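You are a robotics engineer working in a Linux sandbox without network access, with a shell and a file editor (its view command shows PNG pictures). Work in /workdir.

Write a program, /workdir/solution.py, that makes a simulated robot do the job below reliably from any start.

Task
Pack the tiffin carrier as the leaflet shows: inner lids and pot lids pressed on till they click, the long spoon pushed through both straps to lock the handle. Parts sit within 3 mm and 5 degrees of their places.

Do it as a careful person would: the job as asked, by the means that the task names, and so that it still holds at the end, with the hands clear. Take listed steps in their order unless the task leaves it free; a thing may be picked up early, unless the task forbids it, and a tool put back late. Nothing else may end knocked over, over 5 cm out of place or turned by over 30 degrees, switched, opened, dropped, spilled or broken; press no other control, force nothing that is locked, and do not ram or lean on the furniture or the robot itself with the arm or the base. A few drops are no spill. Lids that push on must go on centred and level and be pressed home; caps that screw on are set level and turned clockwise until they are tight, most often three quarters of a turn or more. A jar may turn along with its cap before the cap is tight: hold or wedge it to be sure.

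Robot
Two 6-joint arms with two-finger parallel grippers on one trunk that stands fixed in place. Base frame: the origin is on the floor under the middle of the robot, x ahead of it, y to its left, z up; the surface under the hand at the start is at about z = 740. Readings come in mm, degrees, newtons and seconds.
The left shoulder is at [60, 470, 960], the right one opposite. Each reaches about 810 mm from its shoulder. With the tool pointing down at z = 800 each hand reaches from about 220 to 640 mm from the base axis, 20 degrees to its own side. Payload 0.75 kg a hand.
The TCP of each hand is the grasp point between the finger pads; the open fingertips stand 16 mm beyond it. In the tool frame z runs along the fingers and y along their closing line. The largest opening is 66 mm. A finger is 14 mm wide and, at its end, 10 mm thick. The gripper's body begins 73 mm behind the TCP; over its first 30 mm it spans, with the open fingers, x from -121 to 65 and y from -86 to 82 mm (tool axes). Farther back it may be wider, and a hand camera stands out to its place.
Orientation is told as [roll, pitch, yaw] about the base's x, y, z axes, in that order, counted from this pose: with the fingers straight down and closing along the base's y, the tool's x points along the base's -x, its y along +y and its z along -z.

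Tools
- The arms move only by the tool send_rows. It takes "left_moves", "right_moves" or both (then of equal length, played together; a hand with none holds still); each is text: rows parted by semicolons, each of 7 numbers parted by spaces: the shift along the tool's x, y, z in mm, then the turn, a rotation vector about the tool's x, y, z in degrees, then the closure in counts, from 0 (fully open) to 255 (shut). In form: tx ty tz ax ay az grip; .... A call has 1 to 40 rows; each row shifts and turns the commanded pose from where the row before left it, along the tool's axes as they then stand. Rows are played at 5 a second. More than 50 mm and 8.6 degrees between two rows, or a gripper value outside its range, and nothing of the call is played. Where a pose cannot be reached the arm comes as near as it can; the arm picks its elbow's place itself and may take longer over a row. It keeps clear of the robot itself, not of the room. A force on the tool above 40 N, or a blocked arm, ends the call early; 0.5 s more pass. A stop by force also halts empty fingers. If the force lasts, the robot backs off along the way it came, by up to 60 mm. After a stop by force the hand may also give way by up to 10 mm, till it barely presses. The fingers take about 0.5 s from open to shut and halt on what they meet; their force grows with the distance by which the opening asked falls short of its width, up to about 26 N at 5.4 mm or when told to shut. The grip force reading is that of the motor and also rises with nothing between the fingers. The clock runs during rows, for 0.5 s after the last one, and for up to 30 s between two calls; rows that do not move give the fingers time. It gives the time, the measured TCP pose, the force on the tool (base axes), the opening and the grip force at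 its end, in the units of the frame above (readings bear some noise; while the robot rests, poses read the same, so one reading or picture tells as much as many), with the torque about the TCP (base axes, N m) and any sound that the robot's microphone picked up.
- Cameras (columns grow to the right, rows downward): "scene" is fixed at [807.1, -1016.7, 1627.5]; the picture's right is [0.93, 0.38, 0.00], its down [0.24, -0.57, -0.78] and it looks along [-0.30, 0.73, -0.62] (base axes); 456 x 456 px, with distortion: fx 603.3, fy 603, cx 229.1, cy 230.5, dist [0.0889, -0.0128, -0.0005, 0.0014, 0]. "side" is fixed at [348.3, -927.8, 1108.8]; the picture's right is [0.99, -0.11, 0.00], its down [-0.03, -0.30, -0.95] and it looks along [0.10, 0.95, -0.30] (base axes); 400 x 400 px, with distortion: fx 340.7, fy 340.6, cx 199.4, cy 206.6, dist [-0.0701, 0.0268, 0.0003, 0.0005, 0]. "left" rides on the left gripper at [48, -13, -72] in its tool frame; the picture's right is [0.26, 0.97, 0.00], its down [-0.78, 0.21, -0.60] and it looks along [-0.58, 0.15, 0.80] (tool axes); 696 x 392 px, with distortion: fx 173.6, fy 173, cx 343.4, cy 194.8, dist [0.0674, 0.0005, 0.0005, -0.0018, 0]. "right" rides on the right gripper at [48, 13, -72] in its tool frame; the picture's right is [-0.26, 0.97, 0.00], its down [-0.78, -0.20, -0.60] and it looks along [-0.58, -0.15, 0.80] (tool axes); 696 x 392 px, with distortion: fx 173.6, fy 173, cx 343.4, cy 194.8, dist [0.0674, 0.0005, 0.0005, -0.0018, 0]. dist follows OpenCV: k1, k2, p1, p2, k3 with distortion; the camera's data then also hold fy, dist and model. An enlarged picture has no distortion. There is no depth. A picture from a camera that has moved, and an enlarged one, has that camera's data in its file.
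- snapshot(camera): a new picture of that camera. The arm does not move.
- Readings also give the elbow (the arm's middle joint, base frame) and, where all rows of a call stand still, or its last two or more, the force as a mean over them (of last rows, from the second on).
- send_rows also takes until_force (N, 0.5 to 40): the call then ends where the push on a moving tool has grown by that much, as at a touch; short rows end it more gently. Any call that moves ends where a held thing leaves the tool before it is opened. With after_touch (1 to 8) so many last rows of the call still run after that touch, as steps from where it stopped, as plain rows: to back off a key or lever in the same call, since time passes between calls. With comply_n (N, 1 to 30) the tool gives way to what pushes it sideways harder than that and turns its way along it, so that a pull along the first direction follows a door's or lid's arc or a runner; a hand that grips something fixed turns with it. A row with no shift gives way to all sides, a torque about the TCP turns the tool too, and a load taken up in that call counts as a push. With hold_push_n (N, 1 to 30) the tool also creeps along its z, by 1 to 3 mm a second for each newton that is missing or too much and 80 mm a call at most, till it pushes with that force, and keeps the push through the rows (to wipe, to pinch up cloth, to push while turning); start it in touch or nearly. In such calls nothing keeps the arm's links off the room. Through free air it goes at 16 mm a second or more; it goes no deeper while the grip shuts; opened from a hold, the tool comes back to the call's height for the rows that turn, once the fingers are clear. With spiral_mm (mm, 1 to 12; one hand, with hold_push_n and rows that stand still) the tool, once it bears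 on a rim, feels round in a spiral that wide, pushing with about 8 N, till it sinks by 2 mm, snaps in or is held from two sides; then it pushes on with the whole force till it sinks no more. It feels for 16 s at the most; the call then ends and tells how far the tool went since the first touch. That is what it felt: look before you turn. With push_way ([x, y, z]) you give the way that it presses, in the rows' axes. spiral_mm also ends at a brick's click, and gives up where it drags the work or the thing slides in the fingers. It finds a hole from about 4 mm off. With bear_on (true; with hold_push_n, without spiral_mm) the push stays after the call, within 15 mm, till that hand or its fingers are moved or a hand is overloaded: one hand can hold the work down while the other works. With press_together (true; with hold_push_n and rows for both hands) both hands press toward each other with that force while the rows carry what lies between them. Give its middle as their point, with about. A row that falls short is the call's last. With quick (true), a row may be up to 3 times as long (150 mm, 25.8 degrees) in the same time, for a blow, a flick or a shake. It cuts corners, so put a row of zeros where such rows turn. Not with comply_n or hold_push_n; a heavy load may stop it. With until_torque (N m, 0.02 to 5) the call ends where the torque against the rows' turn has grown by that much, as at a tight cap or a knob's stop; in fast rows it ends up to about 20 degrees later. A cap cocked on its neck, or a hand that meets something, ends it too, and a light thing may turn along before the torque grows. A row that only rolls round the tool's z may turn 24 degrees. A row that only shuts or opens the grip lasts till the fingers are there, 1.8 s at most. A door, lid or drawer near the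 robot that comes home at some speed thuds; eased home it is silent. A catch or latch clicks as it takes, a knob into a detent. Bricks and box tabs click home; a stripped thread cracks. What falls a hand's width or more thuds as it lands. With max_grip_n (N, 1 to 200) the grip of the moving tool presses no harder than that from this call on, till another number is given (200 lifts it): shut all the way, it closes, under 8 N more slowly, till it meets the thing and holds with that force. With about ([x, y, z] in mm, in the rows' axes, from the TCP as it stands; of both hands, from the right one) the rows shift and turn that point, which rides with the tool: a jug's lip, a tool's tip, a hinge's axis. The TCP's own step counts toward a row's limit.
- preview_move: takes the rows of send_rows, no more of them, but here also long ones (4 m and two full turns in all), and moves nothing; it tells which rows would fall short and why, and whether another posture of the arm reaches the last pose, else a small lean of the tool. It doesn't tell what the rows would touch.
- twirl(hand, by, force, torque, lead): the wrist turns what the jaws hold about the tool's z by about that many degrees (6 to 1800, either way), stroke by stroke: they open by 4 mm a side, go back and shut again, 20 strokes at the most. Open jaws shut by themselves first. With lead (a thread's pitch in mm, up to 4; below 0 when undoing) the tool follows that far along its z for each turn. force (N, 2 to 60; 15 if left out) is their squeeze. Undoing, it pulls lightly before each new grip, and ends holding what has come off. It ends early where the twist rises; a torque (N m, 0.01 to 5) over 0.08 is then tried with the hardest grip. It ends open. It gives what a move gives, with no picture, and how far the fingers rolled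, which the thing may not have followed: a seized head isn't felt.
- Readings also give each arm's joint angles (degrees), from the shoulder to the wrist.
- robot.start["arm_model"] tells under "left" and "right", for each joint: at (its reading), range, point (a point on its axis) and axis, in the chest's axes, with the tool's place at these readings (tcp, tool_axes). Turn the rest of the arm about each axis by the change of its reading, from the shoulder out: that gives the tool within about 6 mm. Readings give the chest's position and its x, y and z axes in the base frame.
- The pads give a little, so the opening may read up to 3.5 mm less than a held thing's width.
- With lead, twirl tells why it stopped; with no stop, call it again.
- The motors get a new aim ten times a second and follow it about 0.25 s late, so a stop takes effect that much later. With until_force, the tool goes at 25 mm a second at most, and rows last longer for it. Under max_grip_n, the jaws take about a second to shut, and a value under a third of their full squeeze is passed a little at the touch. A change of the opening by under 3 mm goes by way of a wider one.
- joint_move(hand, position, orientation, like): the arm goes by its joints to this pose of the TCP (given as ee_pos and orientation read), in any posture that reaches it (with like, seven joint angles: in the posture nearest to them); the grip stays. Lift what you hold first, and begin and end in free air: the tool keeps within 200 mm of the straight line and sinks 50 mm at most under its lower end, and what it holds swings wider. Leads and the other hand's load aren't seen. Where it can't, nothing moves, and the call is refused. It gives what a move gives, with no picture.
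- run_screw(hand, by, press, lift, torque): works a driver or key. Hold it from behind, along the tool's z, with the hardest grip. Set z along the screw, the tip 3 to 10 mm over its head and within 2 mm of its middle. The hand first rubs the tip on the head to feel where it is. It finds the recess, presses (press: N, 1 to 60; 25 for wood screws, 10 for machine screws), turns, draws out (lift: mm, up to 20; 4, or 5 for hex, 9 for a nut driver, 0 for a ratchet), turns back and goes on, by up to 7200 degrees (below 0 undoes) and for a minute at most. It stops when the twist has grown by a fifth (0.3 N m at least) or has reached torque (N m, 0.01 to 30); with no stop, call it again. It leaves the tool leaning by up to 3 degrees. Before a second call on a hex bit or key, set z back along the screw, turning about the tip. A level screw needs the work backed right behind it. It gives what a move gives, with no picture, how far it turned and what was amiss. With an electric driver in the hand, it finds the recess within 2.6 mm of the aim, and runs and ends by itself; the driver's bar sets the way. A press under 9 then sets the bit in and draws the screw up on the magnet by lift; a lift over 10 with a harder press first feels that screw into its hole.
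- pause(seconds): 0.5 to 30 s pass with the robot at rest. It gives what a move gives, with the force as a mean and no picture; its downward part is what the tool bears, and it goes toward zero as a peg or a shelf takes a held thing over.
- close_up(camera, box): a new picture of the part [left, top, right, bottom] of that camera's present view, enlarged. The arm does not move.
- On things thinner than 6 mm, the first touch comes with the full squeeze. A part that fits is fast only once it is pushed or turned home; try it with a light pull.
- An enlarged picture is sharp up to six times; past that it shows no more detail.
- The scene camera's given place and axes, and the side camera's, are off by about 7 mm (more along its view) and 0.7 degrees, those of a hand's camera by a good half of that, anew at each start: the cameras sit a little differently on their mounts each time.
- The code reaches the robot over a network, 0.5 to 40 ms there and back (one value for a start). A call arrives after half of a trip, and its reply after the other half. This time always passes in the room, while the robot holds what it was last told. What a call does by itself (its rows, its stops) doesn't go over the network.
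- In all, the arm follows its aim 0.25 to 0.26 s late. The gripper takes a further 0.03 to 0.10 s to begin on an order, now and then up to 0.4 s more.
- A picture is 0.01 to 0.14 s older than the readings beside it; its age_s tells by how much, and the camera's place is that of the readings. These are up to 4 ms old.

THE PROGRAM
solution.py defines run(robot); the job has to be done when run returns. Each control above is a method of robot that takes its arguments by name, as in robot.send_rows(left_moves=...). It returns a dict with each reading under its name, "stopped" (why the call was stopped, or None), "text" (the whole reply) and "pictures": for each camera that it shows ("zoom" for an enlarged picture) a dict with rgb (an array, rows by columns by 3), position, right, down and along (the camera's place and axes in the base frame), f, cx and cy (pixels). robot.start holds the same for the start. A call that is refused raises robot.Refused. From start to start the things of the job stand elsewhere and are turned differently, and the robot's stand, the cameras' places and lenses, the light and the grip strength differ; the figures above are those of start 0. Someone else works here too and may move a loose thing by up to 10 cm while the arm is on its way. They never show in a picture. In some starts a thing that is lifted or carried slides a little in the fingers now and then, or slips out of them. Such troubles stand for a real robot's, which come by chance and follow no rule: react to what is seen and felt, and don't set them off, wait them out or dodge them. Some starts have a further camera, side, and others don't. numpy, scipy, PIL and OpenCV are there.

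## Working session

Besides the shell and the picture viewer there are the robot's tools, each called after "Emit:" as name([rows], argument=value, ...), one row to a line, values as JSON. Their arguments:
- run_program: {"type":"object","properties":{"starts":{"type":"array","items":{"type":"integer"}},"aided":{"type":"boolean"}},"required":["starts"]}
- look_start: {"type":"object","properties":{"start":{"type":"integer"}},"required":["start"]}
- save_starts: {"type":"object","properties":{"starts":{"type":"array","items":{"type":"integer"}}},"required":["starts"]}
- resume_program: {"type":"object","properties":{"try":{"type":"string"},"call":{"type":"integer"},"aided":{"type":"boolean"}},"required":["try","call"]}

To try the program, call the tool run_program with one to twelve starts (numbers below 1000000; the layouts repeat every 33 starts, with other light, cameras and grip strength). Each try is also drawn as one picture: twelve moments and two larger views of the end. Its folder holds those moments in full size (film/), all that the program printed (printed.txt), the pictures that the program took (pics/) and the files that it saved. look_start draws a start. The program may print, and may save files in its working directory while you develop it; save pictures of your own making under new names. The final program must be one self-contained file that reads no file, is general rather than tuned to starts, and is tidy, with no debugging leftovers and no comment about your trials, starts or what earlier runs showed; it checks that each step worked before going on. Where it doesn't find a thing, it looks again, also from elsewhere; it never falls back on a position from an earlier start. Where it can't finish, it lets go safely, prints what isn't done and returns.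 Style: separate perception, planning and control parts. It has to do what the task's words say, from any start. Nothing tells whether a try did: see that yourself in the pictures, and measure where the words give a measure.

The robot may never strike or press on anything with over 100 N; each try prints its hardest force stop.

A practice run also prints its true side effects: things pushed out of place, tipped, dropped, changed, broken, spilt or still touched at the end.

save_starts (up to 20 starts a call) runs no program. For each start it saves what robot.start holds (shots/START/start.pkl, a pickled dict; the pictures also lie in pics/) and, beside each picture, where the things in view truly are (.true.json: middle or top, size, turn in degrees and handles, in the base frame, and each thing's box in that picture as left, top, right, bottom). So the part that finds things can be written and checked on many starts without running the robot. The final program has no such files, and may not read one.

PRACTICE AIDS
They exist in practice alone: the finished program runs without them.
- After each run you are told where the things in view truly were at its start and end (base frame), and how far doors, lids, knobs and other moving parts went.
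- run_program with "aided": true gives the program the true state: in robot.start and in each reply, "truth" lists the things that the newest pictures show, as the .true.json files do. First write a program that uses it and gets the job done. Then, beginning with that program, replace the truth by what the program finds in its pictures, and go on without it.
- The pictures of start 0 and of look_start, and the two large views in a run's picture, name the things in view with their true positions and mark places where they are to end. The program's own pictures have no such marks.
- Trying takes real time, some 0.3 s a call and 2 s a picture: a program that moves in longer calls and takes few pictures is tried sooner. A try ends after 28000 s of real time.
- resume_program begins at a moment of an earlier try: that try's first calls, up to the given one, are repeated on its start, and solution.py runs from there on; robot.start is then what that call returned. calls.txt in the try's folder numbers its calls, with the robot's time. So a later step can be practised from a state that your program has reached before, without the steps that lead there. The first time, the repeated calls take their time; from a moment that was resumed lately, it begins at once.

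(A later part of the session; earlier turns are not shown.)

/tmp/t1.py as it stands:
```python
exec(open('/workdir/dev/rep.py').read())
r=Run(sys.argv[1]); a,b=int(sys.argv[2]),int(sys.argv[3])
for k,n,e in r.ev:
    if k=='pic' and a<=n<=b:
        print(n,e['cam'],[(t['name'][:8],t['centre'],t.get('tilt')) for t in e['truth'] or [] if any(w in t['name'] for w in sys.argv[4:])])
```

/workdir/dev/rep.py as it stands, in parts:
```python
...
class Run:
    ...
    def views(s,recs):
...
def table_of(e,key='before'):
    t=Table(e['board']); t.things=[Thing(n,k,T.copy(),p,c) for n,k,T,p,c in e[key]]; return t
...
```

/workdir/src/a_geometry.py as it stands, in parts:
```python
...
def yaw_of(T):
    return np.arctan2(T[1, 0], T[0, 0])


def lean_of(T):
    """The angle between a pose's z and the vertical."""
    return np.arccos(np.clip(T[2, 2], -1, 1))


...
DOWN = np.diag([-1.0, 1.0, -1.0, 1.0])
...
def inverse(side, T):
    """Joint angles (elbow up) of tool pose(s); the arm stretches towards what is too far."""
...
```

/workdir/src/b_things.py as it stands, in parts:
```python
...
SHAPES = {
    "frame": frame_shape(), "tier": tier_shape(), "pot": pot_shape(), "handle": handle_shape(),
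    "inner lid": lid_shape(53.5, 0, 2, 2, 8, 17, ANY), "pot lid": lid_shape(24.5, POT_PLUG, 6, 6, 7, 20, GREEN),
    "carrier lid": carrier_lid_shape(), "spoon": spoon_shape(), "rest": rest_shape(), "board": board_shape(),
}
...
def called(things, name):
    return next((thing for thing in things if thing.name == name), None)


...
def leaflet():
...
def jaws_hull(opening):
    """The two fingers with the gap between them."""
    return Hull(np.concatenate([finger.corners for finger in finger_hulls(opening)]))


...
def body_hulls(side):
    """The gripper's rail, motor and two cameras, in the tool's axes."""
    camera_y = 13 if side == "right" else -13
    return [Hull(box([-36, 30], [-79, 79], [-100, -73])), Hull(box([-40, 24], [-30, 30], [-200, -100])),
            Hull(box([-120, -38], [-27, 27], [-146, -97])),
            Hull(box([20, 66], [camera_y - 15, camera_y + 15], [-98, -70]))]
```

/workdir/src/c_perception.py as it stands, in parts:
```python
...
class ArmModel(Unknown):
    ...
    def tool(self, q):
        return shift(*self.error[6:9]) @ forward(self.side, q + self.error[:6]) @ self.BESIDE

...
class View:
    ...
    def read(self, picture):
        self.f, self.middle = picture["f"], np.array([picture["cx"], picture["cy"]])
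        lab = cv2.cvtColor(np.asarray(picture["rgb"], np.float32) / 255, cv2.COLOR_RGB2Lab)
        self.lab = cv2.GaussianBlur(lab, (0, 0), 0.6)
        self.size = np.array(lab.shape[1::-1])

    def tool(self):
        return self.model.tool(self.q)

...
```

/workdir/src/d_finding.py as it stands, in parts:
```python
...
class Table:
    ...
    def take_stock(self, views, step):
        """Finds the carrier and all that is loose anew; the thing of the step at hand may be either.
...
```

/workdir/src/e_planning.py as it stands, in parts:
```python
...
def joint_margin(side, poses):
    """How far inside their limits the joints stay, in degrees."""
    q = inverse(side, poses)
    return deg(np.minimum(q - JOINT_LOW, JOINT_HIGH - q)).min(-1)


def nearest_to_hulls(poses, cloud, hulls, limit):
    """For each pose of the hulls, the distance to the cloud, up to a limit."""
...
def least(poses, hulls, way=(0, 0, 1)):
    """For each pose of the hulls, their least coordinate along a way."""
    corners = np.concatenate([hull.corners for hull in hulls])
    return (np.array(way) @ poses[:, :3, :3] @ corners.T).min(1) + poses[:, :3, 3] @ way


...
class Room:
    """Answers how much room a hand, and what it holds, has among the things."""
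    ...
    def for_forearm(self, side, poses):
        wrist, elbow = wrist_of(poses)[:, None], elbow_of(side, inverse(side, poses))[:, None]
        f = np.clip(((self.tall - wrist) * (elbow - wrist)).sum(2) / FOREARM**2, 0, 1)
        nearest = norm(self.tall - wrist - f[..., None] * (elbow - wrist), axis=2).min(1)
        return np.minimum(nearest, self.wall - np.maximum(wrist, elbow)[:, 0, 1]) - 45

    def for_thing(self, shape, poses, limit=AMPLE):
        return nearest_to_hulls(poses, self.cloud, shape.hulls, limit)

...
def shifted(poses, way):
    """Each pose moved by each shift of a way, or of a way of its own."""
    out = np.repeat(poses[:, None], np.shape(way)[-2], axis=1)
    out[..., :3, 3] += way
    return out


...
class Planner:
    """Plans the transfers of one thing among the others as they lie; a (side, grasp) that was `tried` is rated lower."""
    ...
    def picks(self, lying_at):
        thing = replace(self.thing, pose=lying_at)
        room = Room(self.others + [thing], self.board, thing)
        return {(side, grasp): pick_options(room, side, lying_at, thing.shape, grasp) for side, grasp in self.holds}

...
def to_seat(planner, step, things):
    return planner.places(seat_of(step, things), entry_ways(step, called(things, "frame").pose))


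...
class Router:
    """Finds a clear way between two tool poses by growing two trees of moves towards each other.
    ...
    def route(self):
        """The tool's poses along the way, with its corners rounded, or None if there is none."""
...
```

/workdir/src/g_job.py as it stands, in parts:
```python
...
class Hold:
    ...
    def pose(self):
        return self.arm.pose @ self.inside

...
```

```bash
cd /workdir; grep -E "inspect|== pick|MISHAP|put down" runs/026_start31/log.txt | cut -c1-200; cat dev/rep.py
```

```text
[39 68] == pick rice tier right rating 29 tilt 1 heading 70>90 
[77 143]    inspect True stack -0,-1 | (0.3 -0.8 -0.1) 0.3 TRUE(-0.0 -1.0 0.0) tilt 0 frame (415.0 -30.0) -90.0 WFAIL2 W3 104/97 381/86 =380/89
[77 143] == pick dal tier left rating 20 tilt 35 heading -37>-40 
[117 196]    inspect True stack -1,0 0,0 | (0.2 0.3 1.2) 0.5 TRUE(-1.0 0.2 0.0) tilt 0 frame (400.0 -36.0) -79.0 WFAIL8 WFAIL5 150/92 234/99 =234/99
[117 196] == pick inner lid left rating 20 tilt 40 heading 0>-1 
[157 242]    inspect True stack -1,-1 0,0 | (-1.1 -0.6 0.9) 0.1 TRUE(-1.2 -0.8 0.5) tilt 0 frame (400.0 -36.0) -79.0 W1 W2 241/92 145/90 =145/90
[157 242] == pick rasam tier left rating 26 tilt 9 heading -30>-79 
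[196 294]    inspect True stack 0,0 -1,-1 0,0 | (0.4 -0.0 0.8) 0.2 TRUE(0.0 0.0 0.0) tilt 0 frame (400.0 -36.0) -79.0 W3 W3 213/86 475/82 =461/94
[196 294] == pick inner lid left rating 18 tilt 40 heading 50>11 
[236 347]    inspect True stack -0,-1 -1,-1 0,0 | (-0.3 -1.4 1.0) 0.1 TRUE(-0.2 -1.0 0.5) tilt 0 frame (400.0 -36.0) -79.0 W2 W2 261/89 146/93 =146/93
[236 347] == pick empty tier right rating 31 tilt 0 heading 110>121 
[281 403]    inspect True stack -0,-1 -1,-1 0,0 -1,0 | (-0.3 -0.8 1.4) 0.2 TRUE(-1.0 0.2 0.0) tilt 0 frame (400.0 -36.0) -79.0 W1 W2 301/91 423/86 =422/89
[281 403] == pick cashew pot right rating 28 tilt 14 heading -25>12 
[335 472]    inspect True stack -0,-1 -1,0 0,0 -1,0 | (-0.1 0.8 1.1) 0.9 TRUE(1.0 0.6 0.5) tilt 0 frame (400.0 -36.0) -79.0 W2 W1 209/93 341/91 =317/92
[335 472] == pick spice pot right rating 25 tilt 15 heading 35>71 
[374 534]    inspect True stack -0,-1 -1,0 0,0 -1,0 | (-0.7 -0.7 1.1) 0.5 TRUE(-0.8 0.3 0.5) tilt 0 frame (400.0 -36.0) -79.0 W3 W2 237/95 335/96 =311/97
[374 534] == pick pot lid right rating 24 tilt 22 heading -40>-29 
[428 604]    inspect True stack 0,0 -1,0 -1,0 -1,0 | (-0.2 -0.4 0.4) 0.1 TRUE(0.8 0.2 0.0) tilt 0 frame (400.0 -36.0) -79.0 W2 W1 208/94 124/98 =122/99
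[428 604] == pick pot lid right rating 28 tilt 22 heading 30>80 
[482 678]    inspect True stack 0,0 -1,0 -1,0 -1,0 | (-0.6 -0.6 0.8) 0.1 TRUE(-0.8 0.3 0.0) tilt 0 frame (400.0 -36.0) -79.0 W1 W2 178/100 118/97 =117/99
[482 678] == pick carrier lid right rating 27 tilt 40 heading 68>29 
[521 738]    inspect True stack -1,0 -1,0 -1,0 -1,0 | (0.3 -0.1 1.1) 0.4 TRUE(0.0 0.0 0.0) tilt 0 frame (400.0 -36.0) -79.0 W2 W2 85/90 419/88 =417/88
[521 738] == pick handle right rating 28 tilt 30 heading -90>101 
[561 805]    inspect True stack -1,0 -1,0 -1,0 -1,0 | (0.1 0.0 -0.9) 0.1 TRUE(0.2 1.0 0.0) tilt 0 frame (400.0 -36.0) -79.0 W1 W3 400/91 636/70 =633/75
[561 805]    MISHAP no hand can bring the spoon to its place 
[599 875]    MISHAP no hand can bring the spoon to its place 2711/71
[635 955] == pick spoon right rating 12 tilt 40 heading 84>101 
[713 1034]    inspect True stack -1,-1 -1,-1 -1,-1 -1,-1 | (-1.2 0.4 -0.9) 12.1 TRUE(-1.6 0.3 -3.0) tilt 11 frame (401.0 -36.0) -79.0 W2 W3 635/77 288/74 =290/72
# replay of logged fits
exec(open('/workdir/dev/pv.py').read())
import pickle,glob,re
class Run:
    def __init__(s,name):
        s.name=name; s.d='/workdir/runs/'+name; s.ev=pickle.load(open(s.d+'/events.pkl','rb'))
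        s.files=sorted(glob.glob(s.d+'/pics/*zoom.png'),key=lambda f:int(re.findall(r'(\d+)_zoom',f)[0]))
        s.pics={e['index']:e for k,n,e in s.ev if k=='pic'}
        for kind in('follow','round','stock','noway'): setattr(s,kind,[(n,e) for k,n,e in s.ev if k==kind])
    def views(s,recs):
        out=[]; models={}
        for d in recs:
            p=dict(s.pics[d['index']]); p['rgb']=cv2.imread(s.files[d['index']-1])[...,::-1]
            if 'camera' in d: v=Watch(p,d['camera'],own)
            else:
                m=models.setdefault(p['cam'],ArmModel(p['cam'],d['told'])); m.error=d['error'].copy(); own=v=View(p,m,d['opening'])
            v.index=d['index']; v.truth=p['truth']; v.cam=p['cam']; out.append(v)
        return out
    def case(s,e):
        return s.views(e['views']),[(SHAPES[k],p) for k,p in e['parts']],[Target([(SHAPES[k],p) for k,p in ps],T,np.zeros(6)) for ps,T in e['others']]
def table_of(e,key='before'):
    t=Table(e['board']); t.things=[Thing(n,k,T.copy(),p,c) for n,k,T,p,c in e[key]]; return t
def shown(views,t,others):
    return [Match(v,t,[b for o in others for b in o.bodies(v)],[t],6) for v in views]
def drawn(views,table,which=lambda t:True):
    ms=[m for th in table.things if which(th) for m in shown(views,single(th.shape,th.pose,np.zeros(6)),table.blockers(th))]
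    return [draw(v,ms) for v in views]

def all_round(t,views,watches,th,spread,pivot,step=None):
    j=Job.__new__(Job); j.table=t; j.watch=lambda v,x:watches; j.steps=[s for s in leaflet() if s.name==step] or leaflet()
    return t.see(views,th,spread,pivot,j.sight_carrier(views,th,True))
```

```bash
cd /workdir; export OMP_NUM_THREADS=1; cut -c1-220 runs/026_start31/log.txt | sed -n '/^\[77 143\] == /,/^\[117 196\]/p'; python3 /tmp/t1.py 026_start31 77 117 frame dal | grep -v "\[\]" | cut -c1-200; grep -h -i -E "side effect|moved|pushed" runs/026_start31/printed.txt | head
```

```text
[77 143] == pick dal tier left rating 20 tilt 35 heading -37>-40 
[90 169]      glide (0.0 -0.4 1.1)
[91 170]    grasp: seen-survey (-0.3 0.5 0.2) tool err (-0.4 0.5 -0.5) width 3.3 168/98 302/93
[92 171]      lag 28 (-30.9 59.9 45.8 -13.7 41.5 10.0) (-0.2 -2.2 -0.2 0.7 -0.0 0.2)
[93 173]      lag 32 (-30.9 57.3 44.4 -12.8 45.3 8.8) (-0.1 -2.5 0.1 0.4 -1.0 0.7)
[94 173]    lifted hand(3.8 -5.4 -1.1)(-1.6 -0.0 -4.8) lean 7.9/8 w 3.3 92/90
[94 173]      route 50 high 12
[97 180]    align (-130.3 -2.6 39.9) ERR(-20.7 -20.7 -0.1) hand(-0.3 -0.5 -0.2)(-0.5 0.0 0.2) lean 1.8/2 fr (415.7 -29.3 751.6) 0.1 -89.9 FAIL0/0 184/90
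[100 182]    align (-27.3 0.1 30.3) ERR(1.3 -0.1 -0.7) hand(0.2 -0.0 0.3)(-0.1 -0.3 0.1) lean 0.7/1 fr (402.1 -34.8 752.6) 0.3 -90.3 51/94 182/89
[107 187]    align* (1.2 -1.0 16.3) ERR(0.1 -1.5 0.3) hand(-0.1 -0.4 -0.1)(-0.5 0.0 0.4) lean 0.4/1 fr (402.3 -33.3 751.9) 0.4 -90.8 W1 W6 161/83 433/77 =432/84
[110 192]      glide (0.5 0.8 -1.0)
[111 193]      bear 2 (0.1 0.2 0.3) F (-0.1 -1.2 8.8)
[117 196]    inspect True stack -1,0 0,0 | (0.2 0.3 1.2) 0.5 TRUE(-1.0 0.2 0.0) tilt 0 frame (400.0 -36.0) -79.0 WFAIL8 WFAIL5 150/92 234/99 =234/99
77 scene [('carrier ', [415.0, -30.0, 875.0], 0), ('dal tier', [670.0, 129.0, 773.0], 7)]
82 left [('carrier ', [415.0, -30.0, 875.0], 0), ('dal tier', [670.0, 129.0, 773.0], 7)]
83 left [('carrier ', [415.0, -30.0, 875.0], 0), ('dal tier', [670.0, 129.0, 773.0], 7)]
85 left [('carrier ', [415.0, -30.0, 875.0], 0), ('dal tier', [670.0, 129.0, 773.0], 7)]
94 left [('carrier ', [415.0, -30.0, 875.0], 0), ('dal tier', [671.0, 125.0, 806.0], 8)]
96 left [('carrier ', [393.0, -51.0, 875.0], 0), ('dal tier', [283.0, -33.0, 870.0], 2)]
97 left [('carrier ', [393.0, -51.0, 875.0], 0), ('dal tier', [283.0, -33.0, 870.0], 2)]
99 left [('carrier ', [401.0, -36.0, 875.0], 0), ('dal tier', [372.0, -36.0, 861.0], 1)]
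100 left [('carrier ', [401.0, -36.0, 875.0], 0), ('dal tier', [372.0, -36.0, 861.0], 1)]
104 left [('carrier ', [400.0, -36.0, 875.0], 0), ('dal tier', [401.0, -36.0, 846.0], 1)]
105 left [('carrier ', [400.0, -36.0, 875.0], 0), ('dal tier', [401.0, -36.0, 846.0], 1)]
106 right [('carrier ', [400.0, -36.0, 875.0], 0), ('dal tier', [401.0, -36.0, 846.0], 1)]
107 scene [('carrier ', [400.0, -36.0, 875.0], 0), ('dal tier', [401.0, -36.0, 846.0], 1)]
114 left [('carrier ', [400.0, -36.0, 875.0], 0), ('dal tier', [400.0, -35.0, 830.0], 0)]
115 left [('carrier ', [400.0, -36.0, 875.0], 0), ('dal tier', [400.0, -35.0, 830.0], 0)]
116 right [('carrier ', [400.0, -36.0, 875.0], 0), ('dal tier', [400.0, -35.0, 830.0], 0)]
117 scene [('carrier ', [400.0, -36.0, 875.0], 0), ('dal tier', [400.0, -35.0, 830.0], 0)]
```

```bash
cd /workdir; for s in 2 7 9 11 12 19 22 23 27 28 30 31; do echo -n "$s: "; grep -oE "frame \([0-9. -]+\) [-0-9.]+" runs/026_start$s/log.txt | sed 's/frame //; s/\.0//g' | uniq -c | awk '{printf "%sx%s,%s/%s ",$1,$2,$3,$4}'; echo; done; ls runs/026_start31; tail -3 runs/026_start31/calls.txt | cut -c1-300
```

```text
2: 2x(460,-27)/-90 2x(460,-26)/-90 1x(460,-27)/-90 3x(460,-26)/-90 7x(460,-27)/-90 
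7: 2x(465,19)/-90 14x(464,19)/-90 
9: 16x(465,70)/-90 
11: 12x(415,70)/-90 1x(422,167)/-89 
12: 1x(465,-29)/-91 18x(465,-29)/-90 
19: 24x(465,70)/-90 1x(467,70)/-89 
22: 18x(421,77)/81 
23: 11x(425,-4)/178 2x(421,1)/-176 3x(420,1)/-175 4x(421,1)/-175 2x(422,1)/-175 
27: 19x(415,70)/-90 
28: 2x(465,70)/-90 4x(464,70)/-90 12x(465,70)/-90 
30: 12x(465,-29)/-90 
31: 1x(415,-30)/-90 11x(400,-36)/-79 1x(401,-36)/-79 
calls.txt
events.pkl
film
film.png
log.txt
pics
printed.txt
solution.py
712 1033.6 s close_up
713 1033.6 s close_up
714 1039.8 s send_rows
```

```bash
cd /workdir; export OMP_NUM_THREADS=1; cat dev/pv.py | head -30; cat > /tmp/t2.py <<'E'
exec(open('/workdir/dev/rep.py').read())
r=Run('026_start31')
n,e=[x for x in r.round if x[0]<=77][-1]; t=table_of(e,'after')
fo=[(n,e) for n,e in r.follow if 94<=n<=97]
for n,e in fo: print(n,e['parts'][0][0],len(e['views']))
e0=fo[0][1]; v=r.views(e0['views'])[0]; A=v.tool(); T=e0['out']; inside=inv(A)@T
e1=fo[-1][1]; B=r.views(e1['views'])[0].tool()
things=[x for x in t.things if x.name!='dal tier']
room=Room(things,t.board); R=Router(room,'left',A,B,3.3,(SHAPES['tier'],inside)); P=R.route()
fr=Room([x for x in things if x.packed],t.board)
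for p in P[::2]:
    q=inverse('left',p)
    print((p@inside)[:3,3].round(),'tcp',p[:3,3].round(),'thing %.0f hand %.0f fore %.0f'%(fr.for_thing(SHAPES['tier'],(p@inside)[None],80)[0],nearest_to_hulls(p[None],fr.cloud,[jaws_hull(3),*body_hulls('left')],80)[0],fr.for_forearm('left',p[None])[0]),deg(q).round())
E
python3 /tmp/t2.py
```

```text
import sys,time; sys.path.insert(0,'/workdir/dev')
from data import *
from scipy.optimize import least_squares
exec(''.join(open('/workdir/'+f).read() for f in ['src/a_geometry.py','src/b_things.py','src/c_perception.py','src/d_finding.py','src/e_planning.py','src/f_control.py','src/g_job.py','dev/truthworld.py']))
np.set_printoptions(precision=1,suppress=True,linewidth=200)
def toolpose(r,h): return pose(Rotation.from_euler('xyz',r[h+'_orientation'],degrees=True).as_matrix()@DOWN[:3,:3],r[h+'_ee_pos'])
def survey(run):
    log,pics=load(run); st=log[0][2]
    def told(h):
        m0=inv(toolpose(st,h))@camera_pose(st['pictures'][h])
        return m0@twist(np.median([untwist(inv(m0)@inv(toolpose(p['read'],h))@camera_pose(p)) for p in pics if p['cam']==h],0))
    models={h:ArmModel(h,told(h)) for h in('left','right')}
    V={h:[View(p,models[h],p['read'][h+'_grip_width']) for p in pics if p['cam']==h and 'dist' not in p][:11] for h in models}
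    truth={(t['name'],tuple(t['centre'])):t for p in pics+[st] for t in p['truth'] or []}
    return models,V,list(truth.values())
def draw(view,matches=(),k=1,hulls=False):
    im=(255*cv2.cvtColor(view.lab,cv2.COLOR_Lab2BGR).clip(0,1)**.8).astype(np.uint8); im=cv2.resize(im,None,fx=k,fy=k,interpolation=cv2.INTER_CUBIC)
    for m in matches:
        if m.view is view:
            ok=((np.abs(m.offsets)<2)&(m.strengths>.25)).any(1)
            for p,o in zip(m.pixels,ok): cv2.circle(im,tuple((((p+.5)*k-.5)*16).astype(int)),12,(0,255,0) if o else (0,0,255),-1,cv2.LINE_AA,4)
    if hulls:
        for h in finger_hulls(round(view.opening)):
            c=np.concatenate([np.linspace(a,b,12) for a in h.corners for b in h.corners]); C=apply(inv(view.model.mount()),c); C=C[C[:,2]>5]
            cv2.polylines(im,[cv2.convexHull((view.pixels(C)*k).astype(np.int32))],True,(0,255,255),1)
    return im
def sheet(ims,cols,out='/tmp/m.png',scale=1):
    h=max(i.shape[0] for i in ims); w=max(i.shape[1] for i in ims); ims=[np.pad(i,((0,h-i.shape[0]),(0,w-i.shape[1]),(0,0))) for i in ims]
    while len(ims)%cols: ims.append(ims[0]*0)
    cv2.imwrite(out,cv2.resize(np.vstack([np.hstack(ims[i:i+cols]) for i in range(0,len(ims),cols)]),None,fx=scale,fy=scale,interpolation=cv2.INTER_AREA))
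94 tier 1
97 tier 2
97 tier 2
[659. 127. 782.] tcp [623.  92. 845.] thing -25 hand 39 fore 137 [-32.  54.  50. -11.  43.  12.]
[639. 125. 783.] tcp [603.  90. 846.] thing -12 hand 53 fore 123 [-33.  50.  59. -10.  38.  10.]
[620. 124. 785.] tcp [584.  88. 847.] thing 3 hand 59 fore 109 [-35.  46.  66.  -9.  34.   8.]
[600. 123. 786.] tcp [564.  86. 848.] thing 22 hand 45 fore 97 [-36.  43.  72.  -7.  31.   4.]
[580. 121. 787.] tcp [545.  84. 849.] thing 38 hand 33 fore 88 [-38.  40.  78.  -4.  28.   0.]
[561. 120. 788.] tcp [525.  83. 850.] thing 58 hand 20 fore 81 [-40.  37.  82.  -1.  25.  -5.]
[541. 119. 789.] tcp [505.  81. 851.] thing 74 hand 8 fore 76 [-42.  35.  87.   3.  23. -11.]
[521. 117. 791.] tcp [486.  79. 852.] thing 64 hand -3 fore 75 [-44.  33.  91.   9.  21. -18.]
[501. 116. 792.] tcp [466.  77. 853.] thing 52 hand -6 fore 76 [-46.  30.  95.  15.  20. -26.]
[482. 114. 793.] tcp [447.  75. 854.] thing 40 hand 2 fore 81 [-48.  29.  98.  22.  19. -35.]
[462. 113. 794.] tcp [427.  73. 855.] thing 28 hand 13 fore 89 [-51.  27. 101.  29.  19. -44.]
[442. 112. 796.] tcp [408.  71. 856.] thing 22 hand 2 fore 100 [-53.  25. 104.  36.  19. -54.]
[422. 110. 797.] tcp [388.  70. 857.] thing 18 hand 2 fore 113 [-56.  24. 107.  42.  20. -62.]
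[403. 109. 798.] tcp [368.  68. 858.] thing 17 hand 13 fore 128 [-59.  22. 109.  48.  21. -70.]
[383. 108. 799.] tcp [349.  66. 859.] thing 19 hand 24 fore 144 [-62.  21. 111.  52.  23. -77.]
[363. 106. 801.] tcp [330.  64. 860.] thing 25 hand 35 fore 155 [-65.  20. 112.  55.  25. -83.]
[348.  99. 803.] tcp [314.  57. 863.] thing 28 hand 43 fore 152 [-67.  20. 112.  55.  27. -85.]
[338.  86. 807.] tcp [303.  44. 867.] thing 22 hand 49 fore 153 [-69.  20. 110.  54.  29. -85.]
[328.  73. 812.] tcp [292.  31. 871.] thing 18 hand 54 fore 154 [-72.  21. 108.  53.  30. -84.]
[320.  57. 816.] tcp [283.  16. 875.] thing 17 hand 47 fore 155 [-73.  22. 106.  51.  32. -83.]
[313.  39. 822.] tcp [275.  -1. 880.] thing 17 hand 44 fore 159 [-75.  24. 102.  50.  34. -81.]
[306.  22. 828.] tcp [267. -18. 886.] thing 18 hand 47 fore 164 [-77.  25.  98.  48.  36. -79.]
[299.   4. 833.] tcp [259. -36. 891.] thing 23 hand 52 fore 169 [-78.  27.  94.  46.  38. -77.]
[292. -14. 839.] tcp [251. -53. 897.] thing 29 hand 56 fore 173 [-79.  29.  90.  45.  40. -75.]
[285. -32. 844.] tcp [243. -70. 902.] thing 37 hand 58 fore 177 [-81.  31.  86.  43.  42. -73.]
```

```bash
cd /workdir; export OMP_NUM_THREADS=1; cut -c1-200 runs/026_start28/log.txt | awk '/== pick spoon/{f=1} f' | grep -v -E "glide|bear" | head -12; cat > /tmp/t3.py <<'E'
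exec(open('/workdir/dev/rep.py').read())
def why(room,side,poses,opening):
    out=[]
    for T in poses:
        T=T[None]; q=deg(inverse(side,T))[0]; fingers,body=[jaws_hull(round(opening))],body_hulls(side)
        out.append('jm %.0f fing %.0f body %.0f low %.0f %.1f fore %.0f q %s'%(joint_margin(side,T)[0],nearest_to_hulls(T,room.cloud,fingers,30)[0],nearest_to_hulls(T,room.all,body,30)[0],least(T,body)[0]-750,least(T,fingers)[0]-750,room.for_forearm(side,T)[0],q.round()))
    return out
if __name__=='__main__':
  r=Run(sys.argv[1]); k=int(sys.argv[2]); n,e=r.stock[k]; t=table_of(e); step=leaflet()[-1]
  print(n,t.take_stock(r.views(e['views']),step)); pickle.dump((state:=[(x.name,x.kind,x.pose,x.packed,x.closed) for x in t.things],t.board),open('/tmp/st_%s.pkl'%sys.argv[1],'wb'))
  sp=called(t.things,'spoon'); print(sp.place,deg(yaw_of(sp.pose)),deg(lean_of(sp.pose)))
  P=Planner(t.things,t.board,sp); on=to_seat(P,step,t.things); picks=P.picks(sp.pose)
  for (side,g),pk in picks.items():
    pl=on(side,g)
    if side=='right':
        print(side,'tilt %.0f cost %.1f'%(deg(lean_of(g.pose@DOWN)),g.cost),pk.ratings,pl.ratings)
        print('     pick',why(P.room,side,pk.poses,g.open_to)[0]); 
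        for w in why(P.room,side,shifted(pl.poses,pl.ways[0])[0][[0,-1]],g.free_at): print('     place',w)
E
python3 /tmp/t3.py 026_start31 1; python3 /tmp/t3.py 026_start28 -1
```

```text
[875 1358] == pick spoon right rating 28 tilt 30 heading 89>91 
[889 1380]    grasp: seen-survey (-1.2 -0.7 -0.8) tool err (-1.9 -0.6 0.9) width 28.0 138/89 272/89
[892 1382]    lifted hand(-0.1 -0.4 -0.1)(0.7 0.1 0.1) lean 8.9/11 w 28.0 124/95
[892 1382]      route 43 high 21
[893 1387]    !! stopped in row 16 (right hand): the held thing left the tool; the commanded pose is now the measured one None
[893 1387]    MISHAP stopped in row 16 (right hand): the held thing left the tool; the commanded pose is now the measured one  q (26.6 22.4 101.6 36.8 48.7 -87.3) first (47.9 39.7 81.6 34.9 45.6 -61.7
[931 1450] survey missing [] board (507.5 76.2) l(-0.4 0.2 0.4 2.8 0.5 2.7)(-2.8 -0.4 -3.4) r(0.2 -0.1 -0.8 0.8 1.1 -0.4)(-0.9 3.5 -1.7)
[931 1450]     rasam tier(461.5 76.4 850.4) dal tier(461.4 75.6 801.4) rice tier(461.3 76.3 752.3) rasam tier's inner lid(460.4 74.0 881.3) dal tier's inner lid(459.3 72.9 832.3) frame(461.8 76.8 748.
[931 1450]    MISHAP no hand can bring the spoon to its place 3503/60
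[967 1519] survey missing [] board (507.5 76.2) l(-0.4 0.2 0.4 2.8 0.5 2.7)(-2.8 -0.4 -3.4) r(0.2 -0.1 -0.8 0.8 1.1 -0.4)(-0.9 3.5 -1.7)
[967 1519]     rasam tier(461.0 78.2 856.7) dal tier(460.6 77.1 807.6) rice tier(460.2 77.5 758.6) rasam tier's inner lid(460.0 76.1 887.6) dal tier's inner lid(458.6 74.7 838.7) frame(460.7 78.0 754.
[967 1519]    MISHAP no hand can bring the spoon to its place FAIL3487/58
599 []
[313.6 -21.7 769.5] -90.06617476540403 13.166005337860051
right tilt 0 cost 0.0 [-99.] [16.]
     pick jm 27 fing -10 body -20 low 78 3.5 fore -19 q [ 51.  40.  87.  12.  62. -45.]
     place jm 36 fing 30 body 30 low 315 228.4 fore 242 q [ 23.  14.  84.  -0.  82. -78.]
     place jm 26 fing 20 body 30 low 315 228.4 fore 128 q [ 43.  28.  62.   0.  90. -58.]
right tilt 8 cost 0.0 [-99.] [15.9]
     pick jm 30 fing -5 body -23 low 74 2.8 fore 2 q [ 49.  37.  94.  19.  53. -52.]
     place jm 38 fing 30 body 30 low 305 227.7 fore 265 q [ 19.  13.  86.   8.  80. -83.]
     place jm 32 fing 20 body 30 low 305 227.7 fore 139 q [ 40.  25.  68.   7.  83. -61.]
right tilt 15 cost 0.2 [-99.] [15.8]
     pick jm 29 fing 0 body -23 low 68 2.3 fore 20 q [ 47.  35.  99.  27.  47. -61.]
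     place jm 39 fing 30 body 30 low 295 227.2 fore 282 q [ 16.  13.  87.  15.  79. -88.]
     place jm 37 fing 20 body 30 low 295 227.2 fore 148 q [ 37.  22.  73.  14.  78. -65.]
right tilt 22 cost 0.4 [-99.] [15.8]
     pick jm 24 fing 5 body -24 low 62 2.0 fore 41 q [ 45.  33. 104.  38.  42. -72.]
     place jm 39 fing 30 body 30 low 284 226.9 fore 297 q [ 12.  13.  89.  22.  79. -93.]
     place jm 41 fing 19 body 30 low 284 226.9 fore 157 q [ 35.  20.  77.  21.  74. -70.]
right tilt 30 cost 0.7 [-99.] [15.6]
     pick jm 21 fing 12 body -17 low 51 1.9 fore 68 q [ 42.  33. 109.  54.  39. -87.]
     place jm 39 fing 30 body 30 low 271 226.8 fore 297 q [  9.  13.  91.  31.  79. -98.]
     place jm 46 fing 18 body 30 low 271 226.8 fore 168 q [ 32.  19.  82.  30.  70. -77.]
right tilt 40 cost 2.4 [-99.] [15.4]
     pick jm 21 fing 17 body -4 low 35 2.0 fore 100 q [  39.   33.  115.   75.   39. -110.]
     place jm 37 fing 30 body 30 low 254 226.9 fore 282 q [   5.   15.   93.   40.   81. -105.]
     place jm 49 fing 15 body 30 low 254 226.9 fore 180 q [ 28.  18.  88.  42.  67. -87.]
right tilt 0 cost 5.5 [-99.] [15.8]
     pick jm 28 fing -9 body -24 low 84 8.8 fore -17 q [ 51.  39.  87.  11.  62. -45.]
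     place jm 35 fing 30 body 30 low 320 233.9 fore 245 q [ 23.  14.  83.  -0.  83. -78.]
     place jm 25 fing 21 body 30 low 320 233.9 fore 134 q [ 43.  28.  61.   0.  91. -58.]
right tilt 8 cost 5.5 [-99.] [15.9]
     pick jm 31 fing -4 body -24 low 79 8.1 fore 1 q [ 49.  36.  94.  19.  54. -52.]
     place jm 37 fing 30 body 30 low 310 233.2 fore 268 q [ 19.  13.  85.   8.  81. -83.]
     place jm 31 fing 21 body 30 low 310 233.2 fore 144 q [ 40.  25.  67.   7.  84. -61.]
right tilt 15 cost 5.7 [-99.] [15.9]
     pick jm 30 fing 0 body -23 low 74 7.7 fore 18 q [ 47.  34.  99.  27.  48. -60.]
     place jm 38 fing 30 body 30 low 300 232.7 fore 285 q [ 16.  12.  87.  15.  80. -88.]
     place jm 36 fing 20 body 30 low 300 232.7 fore 153 q [ 37.  22.  72.  14.  79. -65.]
right tilt 22 cost 5.9 [-99.] [15.8]
     pick jm 25 fing 5 body -21 low 67 7.4 fore 39 q [ 45.  33. 104.  38.  43. -71.]
     place jm 38 fing 30 body 30 low 290 232.4 fore 300 q [ 12.  12.  88.  22.  80. -92.]
     place jm 41 fing 19 body 30 low 290 232.4 fore 161 q [ 35.  20.  77.  21.  75. -70.]
right tilt 30 cost 6.2 [-99.] [15.7]
     pick jm 21 fing 12 body -16 low 57 7.2 fore 66 q [ 42.  32. 109.  53.  39. -86.]
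     place jm 38 fing 30 body 30 low 277 232.3 fore 299 q [  9.  13.  90.  30.  80. -98.]
     place jm 45 fing 17 body 30 low 277 232.3 fore 171 q [ 32.  19.  81.  30.  71. -76.]
right tilt 40 cost 7.9 [-99.] [15.5]
     pick jm 21 fing 17 body -3 low 40 7.4 fore 99 q [  39.   33.  114.   74.   39. -108.]
     place jm 37 fing 30 body 30 low 260 232.4 fore 285 q [   5.   14.   92.   40.   81. -105.]
     place jm 49 fing 17 body 30 low 260 232.4 fore 183 q [ 28.  18.  87.  41.  68. -86.]
1111 []
[414.9 -96.  753.3] -106.31205397766048 2.131420762221148
right tilt 0 cost 0.0 [-99.] [-99.]
     pick jm 26 fing 30 body 30 low 76 -9.1 fore 146 q [ 42.  36.  98.  -2.  44. -30.]
     place jm 27 fing 30 body 30 low 318 231.2 fore 239 q [ 35.  27.  63.  -0.  91. -55.]
     place jm -25 fing 18 body 30 low 318 231.2 fore 129 q [ 48.  57.  11.  -0. 112. -41.]
right tilt 8 cost 0.0 [-99.] [-99.]
     pick jm 16 fing 30 body 30 low 66 -9.8 fore 175 q [ 40.  33. 104.   6.  34. -38.]
     place jm 33 fing 30 body 30 low 309 230.6 fore 262 q [ 32.  24.  69.   6.  84. -58.]
     place jm -25 fing 18 body 30 low 309 230.6 fore 140 q [ 46.  57.  11.   6. 107. -41.]
right tilt 15 cost 0.2 [-99.] [-99.]
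     pick jm 8 fing 30 body 30 low 56 -10.2 fore 200 q [ 38.  32. 109.  18.  26. -51.]
     place jm 38 fing 30 body 30 low 299 230.1 fore 280 q [ 29.  21.  74.  13.  79. -62.]
     place jm -25 fing 17 body 30 low 299 230.1 fore 148 q [ 45.  57.  11.  11. 102. -42.]
right tilt 22 cost 0.4 [-99.] [-99.]
     pick jm 2 fing 30 body 30 low 45 -10.5 fore 195 q [ 36.  31. 114.  39.  20. -73.]
     place jm 43 fing 30 body 30 low 289 229.8 fore 296 q [ 27.  19.  79.  20.  74. -67.]
     place jm -5 fing 16 body 30 low 289 229.8 fore 157 q [ 43.  47.  31.  16.  88. -45.]
right tilt 30 cost 0.7 [-99.] [14.2]
     pick jm 1 fing 30 body 30 low 32 -10.6 fore 185 q [  34.   31.  119.   75.   19. -111.]
     place jm 48 fing 30 body 30 low 276 229.6 fore 311 q [ 23.  17.  84.  29.  70. -74.]
     place jm 12 fing 15 body 30 low 276 229.6 fore 167 q [ 41.  39.  48.  23.  75. -51.]
right tilt 40 cost 2.4 [-99.] [15.4]
     pick jm 9 fing 30 body 30 low 15 -10.4 fore 168 q [  31.   33.  123.  108.   27. -146.]
     place jm 48 fing 30 body 30 low 259 229.8 fore 327 q [ 20.  16.  90.  41.  66. -84.]
     place jm 25 fing 13 body 30 low 259 229.8 fore 179 q [ 38.  34.  61.  34.  63. -60.]
right tilt 0 cost 5.5 [-99.] [-99.]
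     pick jm 27 fing 30 body 30 low 81 -3.6 fore 146 q [ 42.  35.  98.  -2.  45. -30.]
     place jm 26 fing 30 body 30 low 323 236.7 fore 243 q [ 35.  28.  62.  -0.  92. -55.]
     place jm -25 fing 20 body 30 low 323 236.7 fore 134 q [ 48.  57.  11.  -0. 113. -41.]
right tilt 8 cost 5.5 [-99.] [-99.]
     pick jm 17 fing 30 body 30 low 71 -4.3 fore 174 q [ 40.  33. 104.   6.  35. -38.]
     place jm 32 fing 30 body 30 low 314 236.1 fore 265 q [ 32.  24.  68.   6.  85. -58.]
     place jm -25 fing 19 body 30 low 314 236.1 fore 144 q [ 46.  56.  11.   6. 108. -41.]
right tilt 15 cost 5.7 [-99.] [-99.]
     pick jm 8 fing 30 body 30 low 61 -4.7 fore 199 q [ 38.  31. 110.  17.  26. -50.]
     place jm 37 fing 30 body 30 low 305 235.6 fore 283 q [ 29.  21.  73.  13.  80. -62.]
     place jm -25 fing 18 body 30 low 305 235.6 fore 153 q [ 45.  56.  11.  11. 103. -42.]
right tilt 22 cost 5.9 [-99.] [-99.]
     pick jm 2 fing 30 body 30 low 51 -5.0 fore 197 q [ 36.  30. 114.  38.  20. -72.]
     place jm 42 fing 30 body 30 low 294 235.3 fore 299 q [ 27.  19.  78.  20.  75. -67.]
     place jm -7 fing 16 body 30 low 294 235.3 fore 161 q [ 43.  48.  29.  16.  89. -45.]
right tilt 30 cost 6.2 [-99.] [14.1]
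     pick jm 1 fing 30 body 30 low 38 -5.1 fore 187 q [  34.   30.  119.   73.   19. -108.]
     place jm 47 fing 30 body 30 low 281 235.1 fore 314 q [ 24.  17.  83.  29.  70. -73.]
     place jm 10 fing 14 body 30 low 281 235.1 fore 171 q [ 41.  39.  46.  23.  76. -51.]
right tilt 40 cost 7.9 [-99.] [15.6]
     pick jm 9 fing 30 body 30 low 21 -4.9 fore 170 q [  31.   32.  123.  106.   27. -144.]
     place jm 49 fing 30 body 30 low 264 235.3 fore 329 q [ 20.  16.  89.  40.  67. -83.]
     place jm 24 fing 17 body 30 low 264 235.3 fore 182 q [ 38.  34.  60.  34.  64. -60.]
```

```bash
cd /workdir; cut -c1-215 runs/026_start19/log.txt | awk '/== pick cashew pot/{f=1} /== pick carrier lid/{if(f)exit} f' | grep -v -E "route|lifted" | sed -E 's/stack [-0-9, ]+\|//; s/ fr \([^)]*\) [-0-9.]+ [-0-9.]+//; s/ frame \([^)]*\) [-0-9.]+//' | cut -c1-170 | head -130
```

```text
[326 486] == pick cashew pot right rating 20 tilt 26 heading -10>51 
[339 535]      glide (0.2 -0.1 -0.9)
[340 536]    grasp: seen-survey (1.6 0.1 -0.3) tool err (-2.4 0.5 0.1) width 3.3 94/98 175/98
[343 539]    put down at (422.4 -126.0 750.0)
[348 550]      glide (0.1 -0.4 0.1)
[349 551]      bear 4 (0.2 -1.4 1.1) F (-1.4 -1.5 10.0)
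[351 554] == pick cashew pot left rating 22 tilt 30 heading -44>-10 
[363 580]      glide (0.1 -1.3 0.1)
[364 581]    grasp: seen-survey (2.4 0.8 0.5) tool err (-2.6 -1.1 -0.0) width 3.5 40/85 118/99 201/98
[370 590]    align (-116.7 2.7 68.3) ERR(-0.2 -3.2 1.8) hand(0.7 -0.2 -0.6)(0.1 -2.8 0.2) lean 2.2/4 240/71 96/94
[373 593]    align (-37.6 3.0 65.0) ERR(0.0 0.0 0.5) hand(0.4 -0.1 -0.3)(-0.1 -0.9 0.2) lean 1.2/2 189/96 98/82
[380 599]    align* (2.2 -0.3 14.1) ERR(0.4 0.0 -0.4) hand(-0.0 -0.3 -0.6)(0.3 -0.4 0.4) lean 0.6/2 W4 W5 91/94 145/90 =143/90
[383 606]      glide (-0.5 -0.2 2.1)
[384 607]      bear 2 (-1.4 0.0 0.8) F (-0.8 1.4 5.9)
[388 611]      glide (0.9 0.7 -1.2)
[389 612]      bear 2 (1.1 -0.0 0.6) F (-0.4 0.1 11.7)
[393 616]      glide (-1.0 0.2 1.5)
[394 618]      bear 2 (-0.8 -0.4 0.9) F (-1.1 0.4 5.2)
[398 622]      glide (0.0 -0.7 2.6)
[399 623]      bear 2 (-0.5 -0.4 0.7) F (-0.1 -0.8 8.3)
[405 626]    inspect False  (-2.1 -2.4 0.8) 0.8 TRUE(-1.7 -3.2 0.5) tilt 0 W4 W5 156/89 274/98 =274/97
[405 626] == pick cashew pot left rating 26 tilt 15 heading -59>-55 again
[414 648]    inspect False  (-1.5 -2.6 1.0) 0.8 TRUE(-1.7 -3.1 0.5) tilt 0 203/92 W5 W4 56/89 194/96 =195/97
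[419 656]      glide (-0.1 -0.7 1.8)
[420 657]    grasp: seen-survey (0.5 -1.2 -0.2) tool err (-0.3 -0.5 -1.4) width 3.7 
[426 660]    align* (2.5 -2.3 17.4) ERR(0.0 -0.1 -0.1) hand(-1.2 -4.8 -0.8)(-5.2 -1.6 1.5) lean 5.7/7 W3 W4 52/98 173/83 =172/81
[429 666]      glide (0.2 1.1 -2.2)
[430 668]      bear 2 (0.9 0.3 0.1) F (1.9 1.1 6.6)
[434 671]      glide (0.1 0.9 -2.0)
[435 673]      bear 2 (0.9 1.1 0.0) F (-3.0 3.1 5.7)
[441 676]    inspect True  (-2.4 -0.3 0.7) 0.4 TRUE(-1.7 0.0 0.5) tilt 0 W4 W5 106/87 280/97 =281/96
[441 676] == pick spice pot right rating 14 tilt 15 heading 25>45 
[454 724]      glide (1.0 -0.1 0.6)
[455 725]    grasp: seen-survey (-0.7 -0.5 2.0) tool err (-2.1 -0.5 -0.5) width 3.8 96/96 175/97
[458 728]    put down at (431.9 -66.7 750.0)
[463 735]      glide (1.7 0.1 -0.1)
[464 737]      bear 4 (1.7 -0.8 2.5) F (1.2 -1.0 12.7)
[466 739] == pick spice pot left rating 16 tilt 22 heading -40>-35 
[478 770]      glide (0.4 -0.6 0.1)
[479 770]    grasp: seen-survey (0.2 0.5 0.9) tool err (-1.3 0.2 0.0) width 3.9 41/87 126/98 215/98
[485 780]    align (-116.9 1.5 72.6) ERR(-0.7 -1.8 3.1) hand(-0.5 -0.4 -0.5)(-1.2 2.0 -0.3) lean 3.4/5 186/75 92/98
[488 783]    align (-36.7 2.1 61.3) ERR(-0.8 -0.2 -0.2) hand(-0.2 -0.0 -0.3)(-0.2 0.7 -0.1) lean 0.8/2 240/89 95/96
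[495 789]    align* (0.1 0.6 14.6) ERR(-0.9 -0.8 1.1) hand(0.1 0.0 -1.0)(0.9 1.5 -0.6) lean 1.8/2 W4 W4 175/88 187/88 =183/93
[498 795]      glide (1.2 0.0 4.3)
[499 796]      bear 2 (-0.3 -0.1 1.6) F (-0.8 1.6 11.4)
[505 799]    inspect False  (-2.0 -3.0 0.8) 0.6 TRUE(-1.4 -3.5 0.5) tilt 0 W3 W4 307/66 344/95 =342/98
[505 799] == pick spice pot left rating 20 tilt 8 heading -40>-44 again
[514 817]    inspect False  (-1.9 -3.1 0.8) 0.7 TRUE(-1.3 -4.1 0.5) tilt 0 267/79 W4 W3 287/74 257/96 =253/98
[519 825]      glide (0.5 -0.0 1.8)
[520 826]    grasp: seen-survey (0.4 -0.5 -0.8) tool err (-0.8 0.8 -1.8) width 4.0 
[526 828]    align* (1.1 -4.3 13.6) ERR(-0.3 0.3 -0.9) hand(-0.7 -5.4 -1.1)(-4.2 6.2 -2.1) lean 7.6/9 W3 W4 217/81 180/88 =179/98
[529 834]      glide (0.4 -1.7 0.0)
[530 835]      bear 2 (-0.6 -0.8 -0.1) F (1.6 -2.4 10.0)
[534 839]      glide (1.3 1.3 1.5)
[535 840]      bear 2 (1.0 0.6 -0.2) F (0.3 -0.8 11.6)
[539 844]      glide (0.5 0.5 -1.1)
[540 845]      bear 2 (0.0 1.1 0.1) F (-1.5 1.3 6.3)
[544 848]      glide (-0.3 -0.8 0.6)
[545 850]      bear 2 (-0.5 -0.9 -0.2) F (0.4 -2.0 14.7)
[551 853]    inspect True  (0.7 -1.3 0.8) 0.5 TRUE(0.7 -1.7 0.5) tilt 0 W5 W2 343/84 364/95 =360/98
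[551 853] == pick pot lid right rating 22 tilt 30 heading -50>-60 
[564 893]      glide (0.3 -1.2 -1.0)
[565 894]    grasp: seen-survey (0.4 -1.0 1.4) tool err (-0.8 -0.3 0.1) width 12.5 66/100 121/100
[568 897]    put down at (422.1 -37.0 750.0)
[573 903]      glide (0.4 0.8 -0.0)
[574 904]      bear 4 (0.5 0.2 1.7) F (1.4 1.2 11.4)
[576 907] == pick pot lid left rating 22 tilt 30 heading 10>-69 
[588 932]      glide (0.0 1.2 -2.3)
[589 933]    grasp: seen-survey (-3.2 0.0 1.6) tool err (0.5 2.0 2.3) width 12.4 25/100 66/96 127/97
[595 942]    align (-117.8 4.0 45.8) ERR(0.2 -3.0 -2.2) hand(0.0 -0.1 -0.0)(-0.4 -0.4 0.0) lean 0.8/2 330/85 64/100 150/94
[598 944]    align (-36.2 0.6 48.1) ERR(-1.2 -2.4 -0.9) hand(0.1 -0.1 -0.0)(-0.2 -0.3 -0.0) lean 0.7/1 238/84 64/100 136/98
[605 950]    align* (1.5 -0.7 17.7) ERR(0.5 -1.7 1.7) hand(0.4 0.3 0.5)(0.1 -1.9 0.1) lean 2.0/0 W3 W5 174/89 104/92 =104/99 100/92
[608 955]      glide (-1.2 -1.1 -0.9)
[609 957]    !! None snap
[609 957]      bear 5 (-1.4 -0.2 1.0) F (3.4 -1.1 13.6)
[610 958]      bear 2 (-1.3 -0.4 1.6) F (-1.2 1.6 -0.3)
[612 958]    align (-0.7 -1.2 0.3) ERR(1.0 0.0 0.3) hand(0.0 0.0 -0.0)(0.0 -0.0 0.0) lean 0.6/1 156/94 FAIL18/100
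[615 960]    align (-1.5 -0.9 8.1) ERR(0.2 -0.7 0.1) hand(0.3 0.0 -0.2)(0.5 -0.4 -0.0) lean 0.6/1 164/92 62/100
[618 962]      glide (0.6 -0.0 0.6)
[619 964]      bear 2 (-0.5 -1.2 -0.1) F (1.1 -0.3 5.1)
[623 968]      glide (-1.7 0.2 -2.8)
[624 970]      bear 2 (-2.2 0.6 0.2) F (0.6 -0.1 3.3)
[628 973]      glide (1.1 -0.3 0.7)
[629 974]      bear 2 (0.4 0.5 -0.3) F (0.4 -1.1 8.8)
[633 978]      glide (-0.1 -0.3 -0.2)
[634 979]      bear 2 (0.1 1.8 -0.2) F (0.4 -0.1 4.7)
[640 982]    inspect False  (-3.4 -0.7 0.5) 0.4 TRUE(-2.7 -0.8 0.0) tilt 0 W4 W2 216/83 140/99 =146/98
[640 982] == pick cashew pot's lid left rating 26 tilt 22 heading -60>-61 again
[649 996]    inspect False  (-3.4 -0.8 0.5) 0.3 TRUE(-2.7 -1.2 0.0) tilt 0 344/81 W5 W3 250/89 100/100 =103/100
[654 1003]      glide (0.6 1.0 -1.5)
[655 1004]    grasp: seen-survey (-0.3 0.8 -1.4) tool err (0.8 0.8 1.1) width 12.5 
[661 1006]    align* (3.0 0.2 19.8) ERR(0.3 0.3 0.8) hand(1.3 2.2 2.1)(-0.1 -1.8 0.3) lean 1.6/1 W3 W3 205/92 102/97 =103/100
[664 1012]      glide (-0.3 0.4 -2.1)
[665 1013]      bear 2 (0.4 0.4 1.0) F (0.8 0.1 11.0)
[671 1016]    inspect False  (-0.7 -5.6 0.4) 0.3 TRUE(0.2 -6.3 0.0) tilt 0 W3 W3 231/89 120/95 =111/98
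[671 1016] == pick cashew pot's lid left rating 22 tilt 22 heading -59>-40 again
[680 1028]    inspect False  (-0.5 -5.8 0.6) 0.3 TRUE(0.3 -6.0 0.0) tilt 0 346/77 W5 W3 266/84 101/98 =105/99
[685 1035]      glide (-0.7 0.6 -0.4)
[686 1036]    grasp: seen-survey (-0.1 0.3 -2.1) tool err (1.1 -0.5 0.3) width 12.7 
[692 1038]    align* (0.4 -0.7 19.2) ERR(0.6 0.3 0.2) hand(0.8 0.3 2.6)(-1.0 -1.5 0.0) lean 1.0/0 W3 W4 212/91 109/83 =107/100
[695 1043]      glide (-0.3 0.4 -2.8)
[696 1045]      bear 2 (0.5 -0.7 0.5) F (1.9 -0.9 10.6)
[702 1048]    inspect False  (1.8 -4.9 0.4) 0.2 TRUE(2.2 -5.3 0.0) tilt 0 W3 W3 238/91 103/99 =102/100
[702 1048] == pick cashew pot's lid left rating 22 tilt 30 heading -78>-70 again
[711 1062]    inspect False  (1.7 -5.0 0.6) 0.1 TRUE(2.3 -5.2 0.0) tilt 0 220/83 W3 W4 227/80 97/98 =99/98
[716 1068]      glide (0.1 -1.3 -0.6)
[717 1069]    grasp: seen-survey (-0.1 -0.0 -0.7) tool err (-0.7 -0.0 1.0) width 12.9 
[723 1072]    align* (0.8 0.0 16.3) ERR(-1.2 -1.2 0.3) hand(0.8 0.3 2.7)(-1.0 -3.0 0.1) lean 2.3/0 W4 W3 182/85 106/84 =106/97
[726 1077]      glide (-0.7 0.3 -1.1)
[727 1079]      bear 2 (0.6 0.8 0.1) F (-0.2 -1.3 8.5)
[731 1082]      glide (-0.4 0.8 -0.3)
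[732 1084]      bear 2 (0.3 0.9 0.3) F (-3.4 4.0 4.1)
[738 1086]    inspect True  (-2.9 -0.5 0.6) 0.2 TRUE(-2.7 0.0 0.0) tilt 0 W3 W5 224/79 153/99 =151/100
[738 1086] == pick pot lid right rating 18 tilt 30 heading -60>-60 
[751 1128]      glide (0.0 0.5 0.8)
[752 1129]    grasp: seen-survey (0.2 -0.8 1.5) tool err (0.8 0.4 -0.3) width 12.8 65/100 115/100
[755 1132]    put down at (422.1 -37.0 750.0)
[760 1139]      glide (-0.6 -0.2 -1.2)
[761 1140]      bear 4 (0.3 -0.1 1.3) F (-1.5 -2.0 11.2)
[763 1143] == pick pot lid left rating 19 tilt 30 heading -170>-150 
[776 1170]      glide (-0.9 0.7 0.8)
[777 1171]    grasp: seen-survey (-1.5 0.6 1.0) tool err (0.4 0.0 -1.5) width 12.4 25/100 66/100 122/100
[783 1181]    align (-113.8 1.0 49.4) ERR(0.2 -2.0 -0.6) hand(0.1 0.1 -0.1)(0.2 0.0 -0.0) lean 0.4/2 572/84 62/100 204/99
[786 1184]    align (-35.9 1.0 46.2) ERR(-0.9 -1.0 0.2) hand(-0.1 -0.1 0.2)(0.1 -0.0 -0.0) lean 0.5/2 195/96 62/98 116/100
[793 1189]    align* (0.3 -0.7 14.4) ERR(1.3 -1.7 1.4) hand(-0.0 -0.0 0.3)(0.4 1.2 -0.1) lean 1.3/2 W5 W2 123/92 127/70 =126/71 FAIL0/0
[796 1194]      glide (0.6 -0.7 3.4)
[797 1196]    !! None snap
[797 1196]      bear 5 (-0.4 0.8 0.9) F (0.6 -2.4 13.3)
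[798 1197]      bear 2 (-0.4 -0.8 1.7) F (2.1 -3.6 -0.3)
[800 1197]    align (-1.8 -1.4 1.2) ERR(0.4 -0.2 1.2) hand(0.1 -0.1 -0.3)(0.1 0.0 -0.0) lean 0.6/1 118/91 62/98
```

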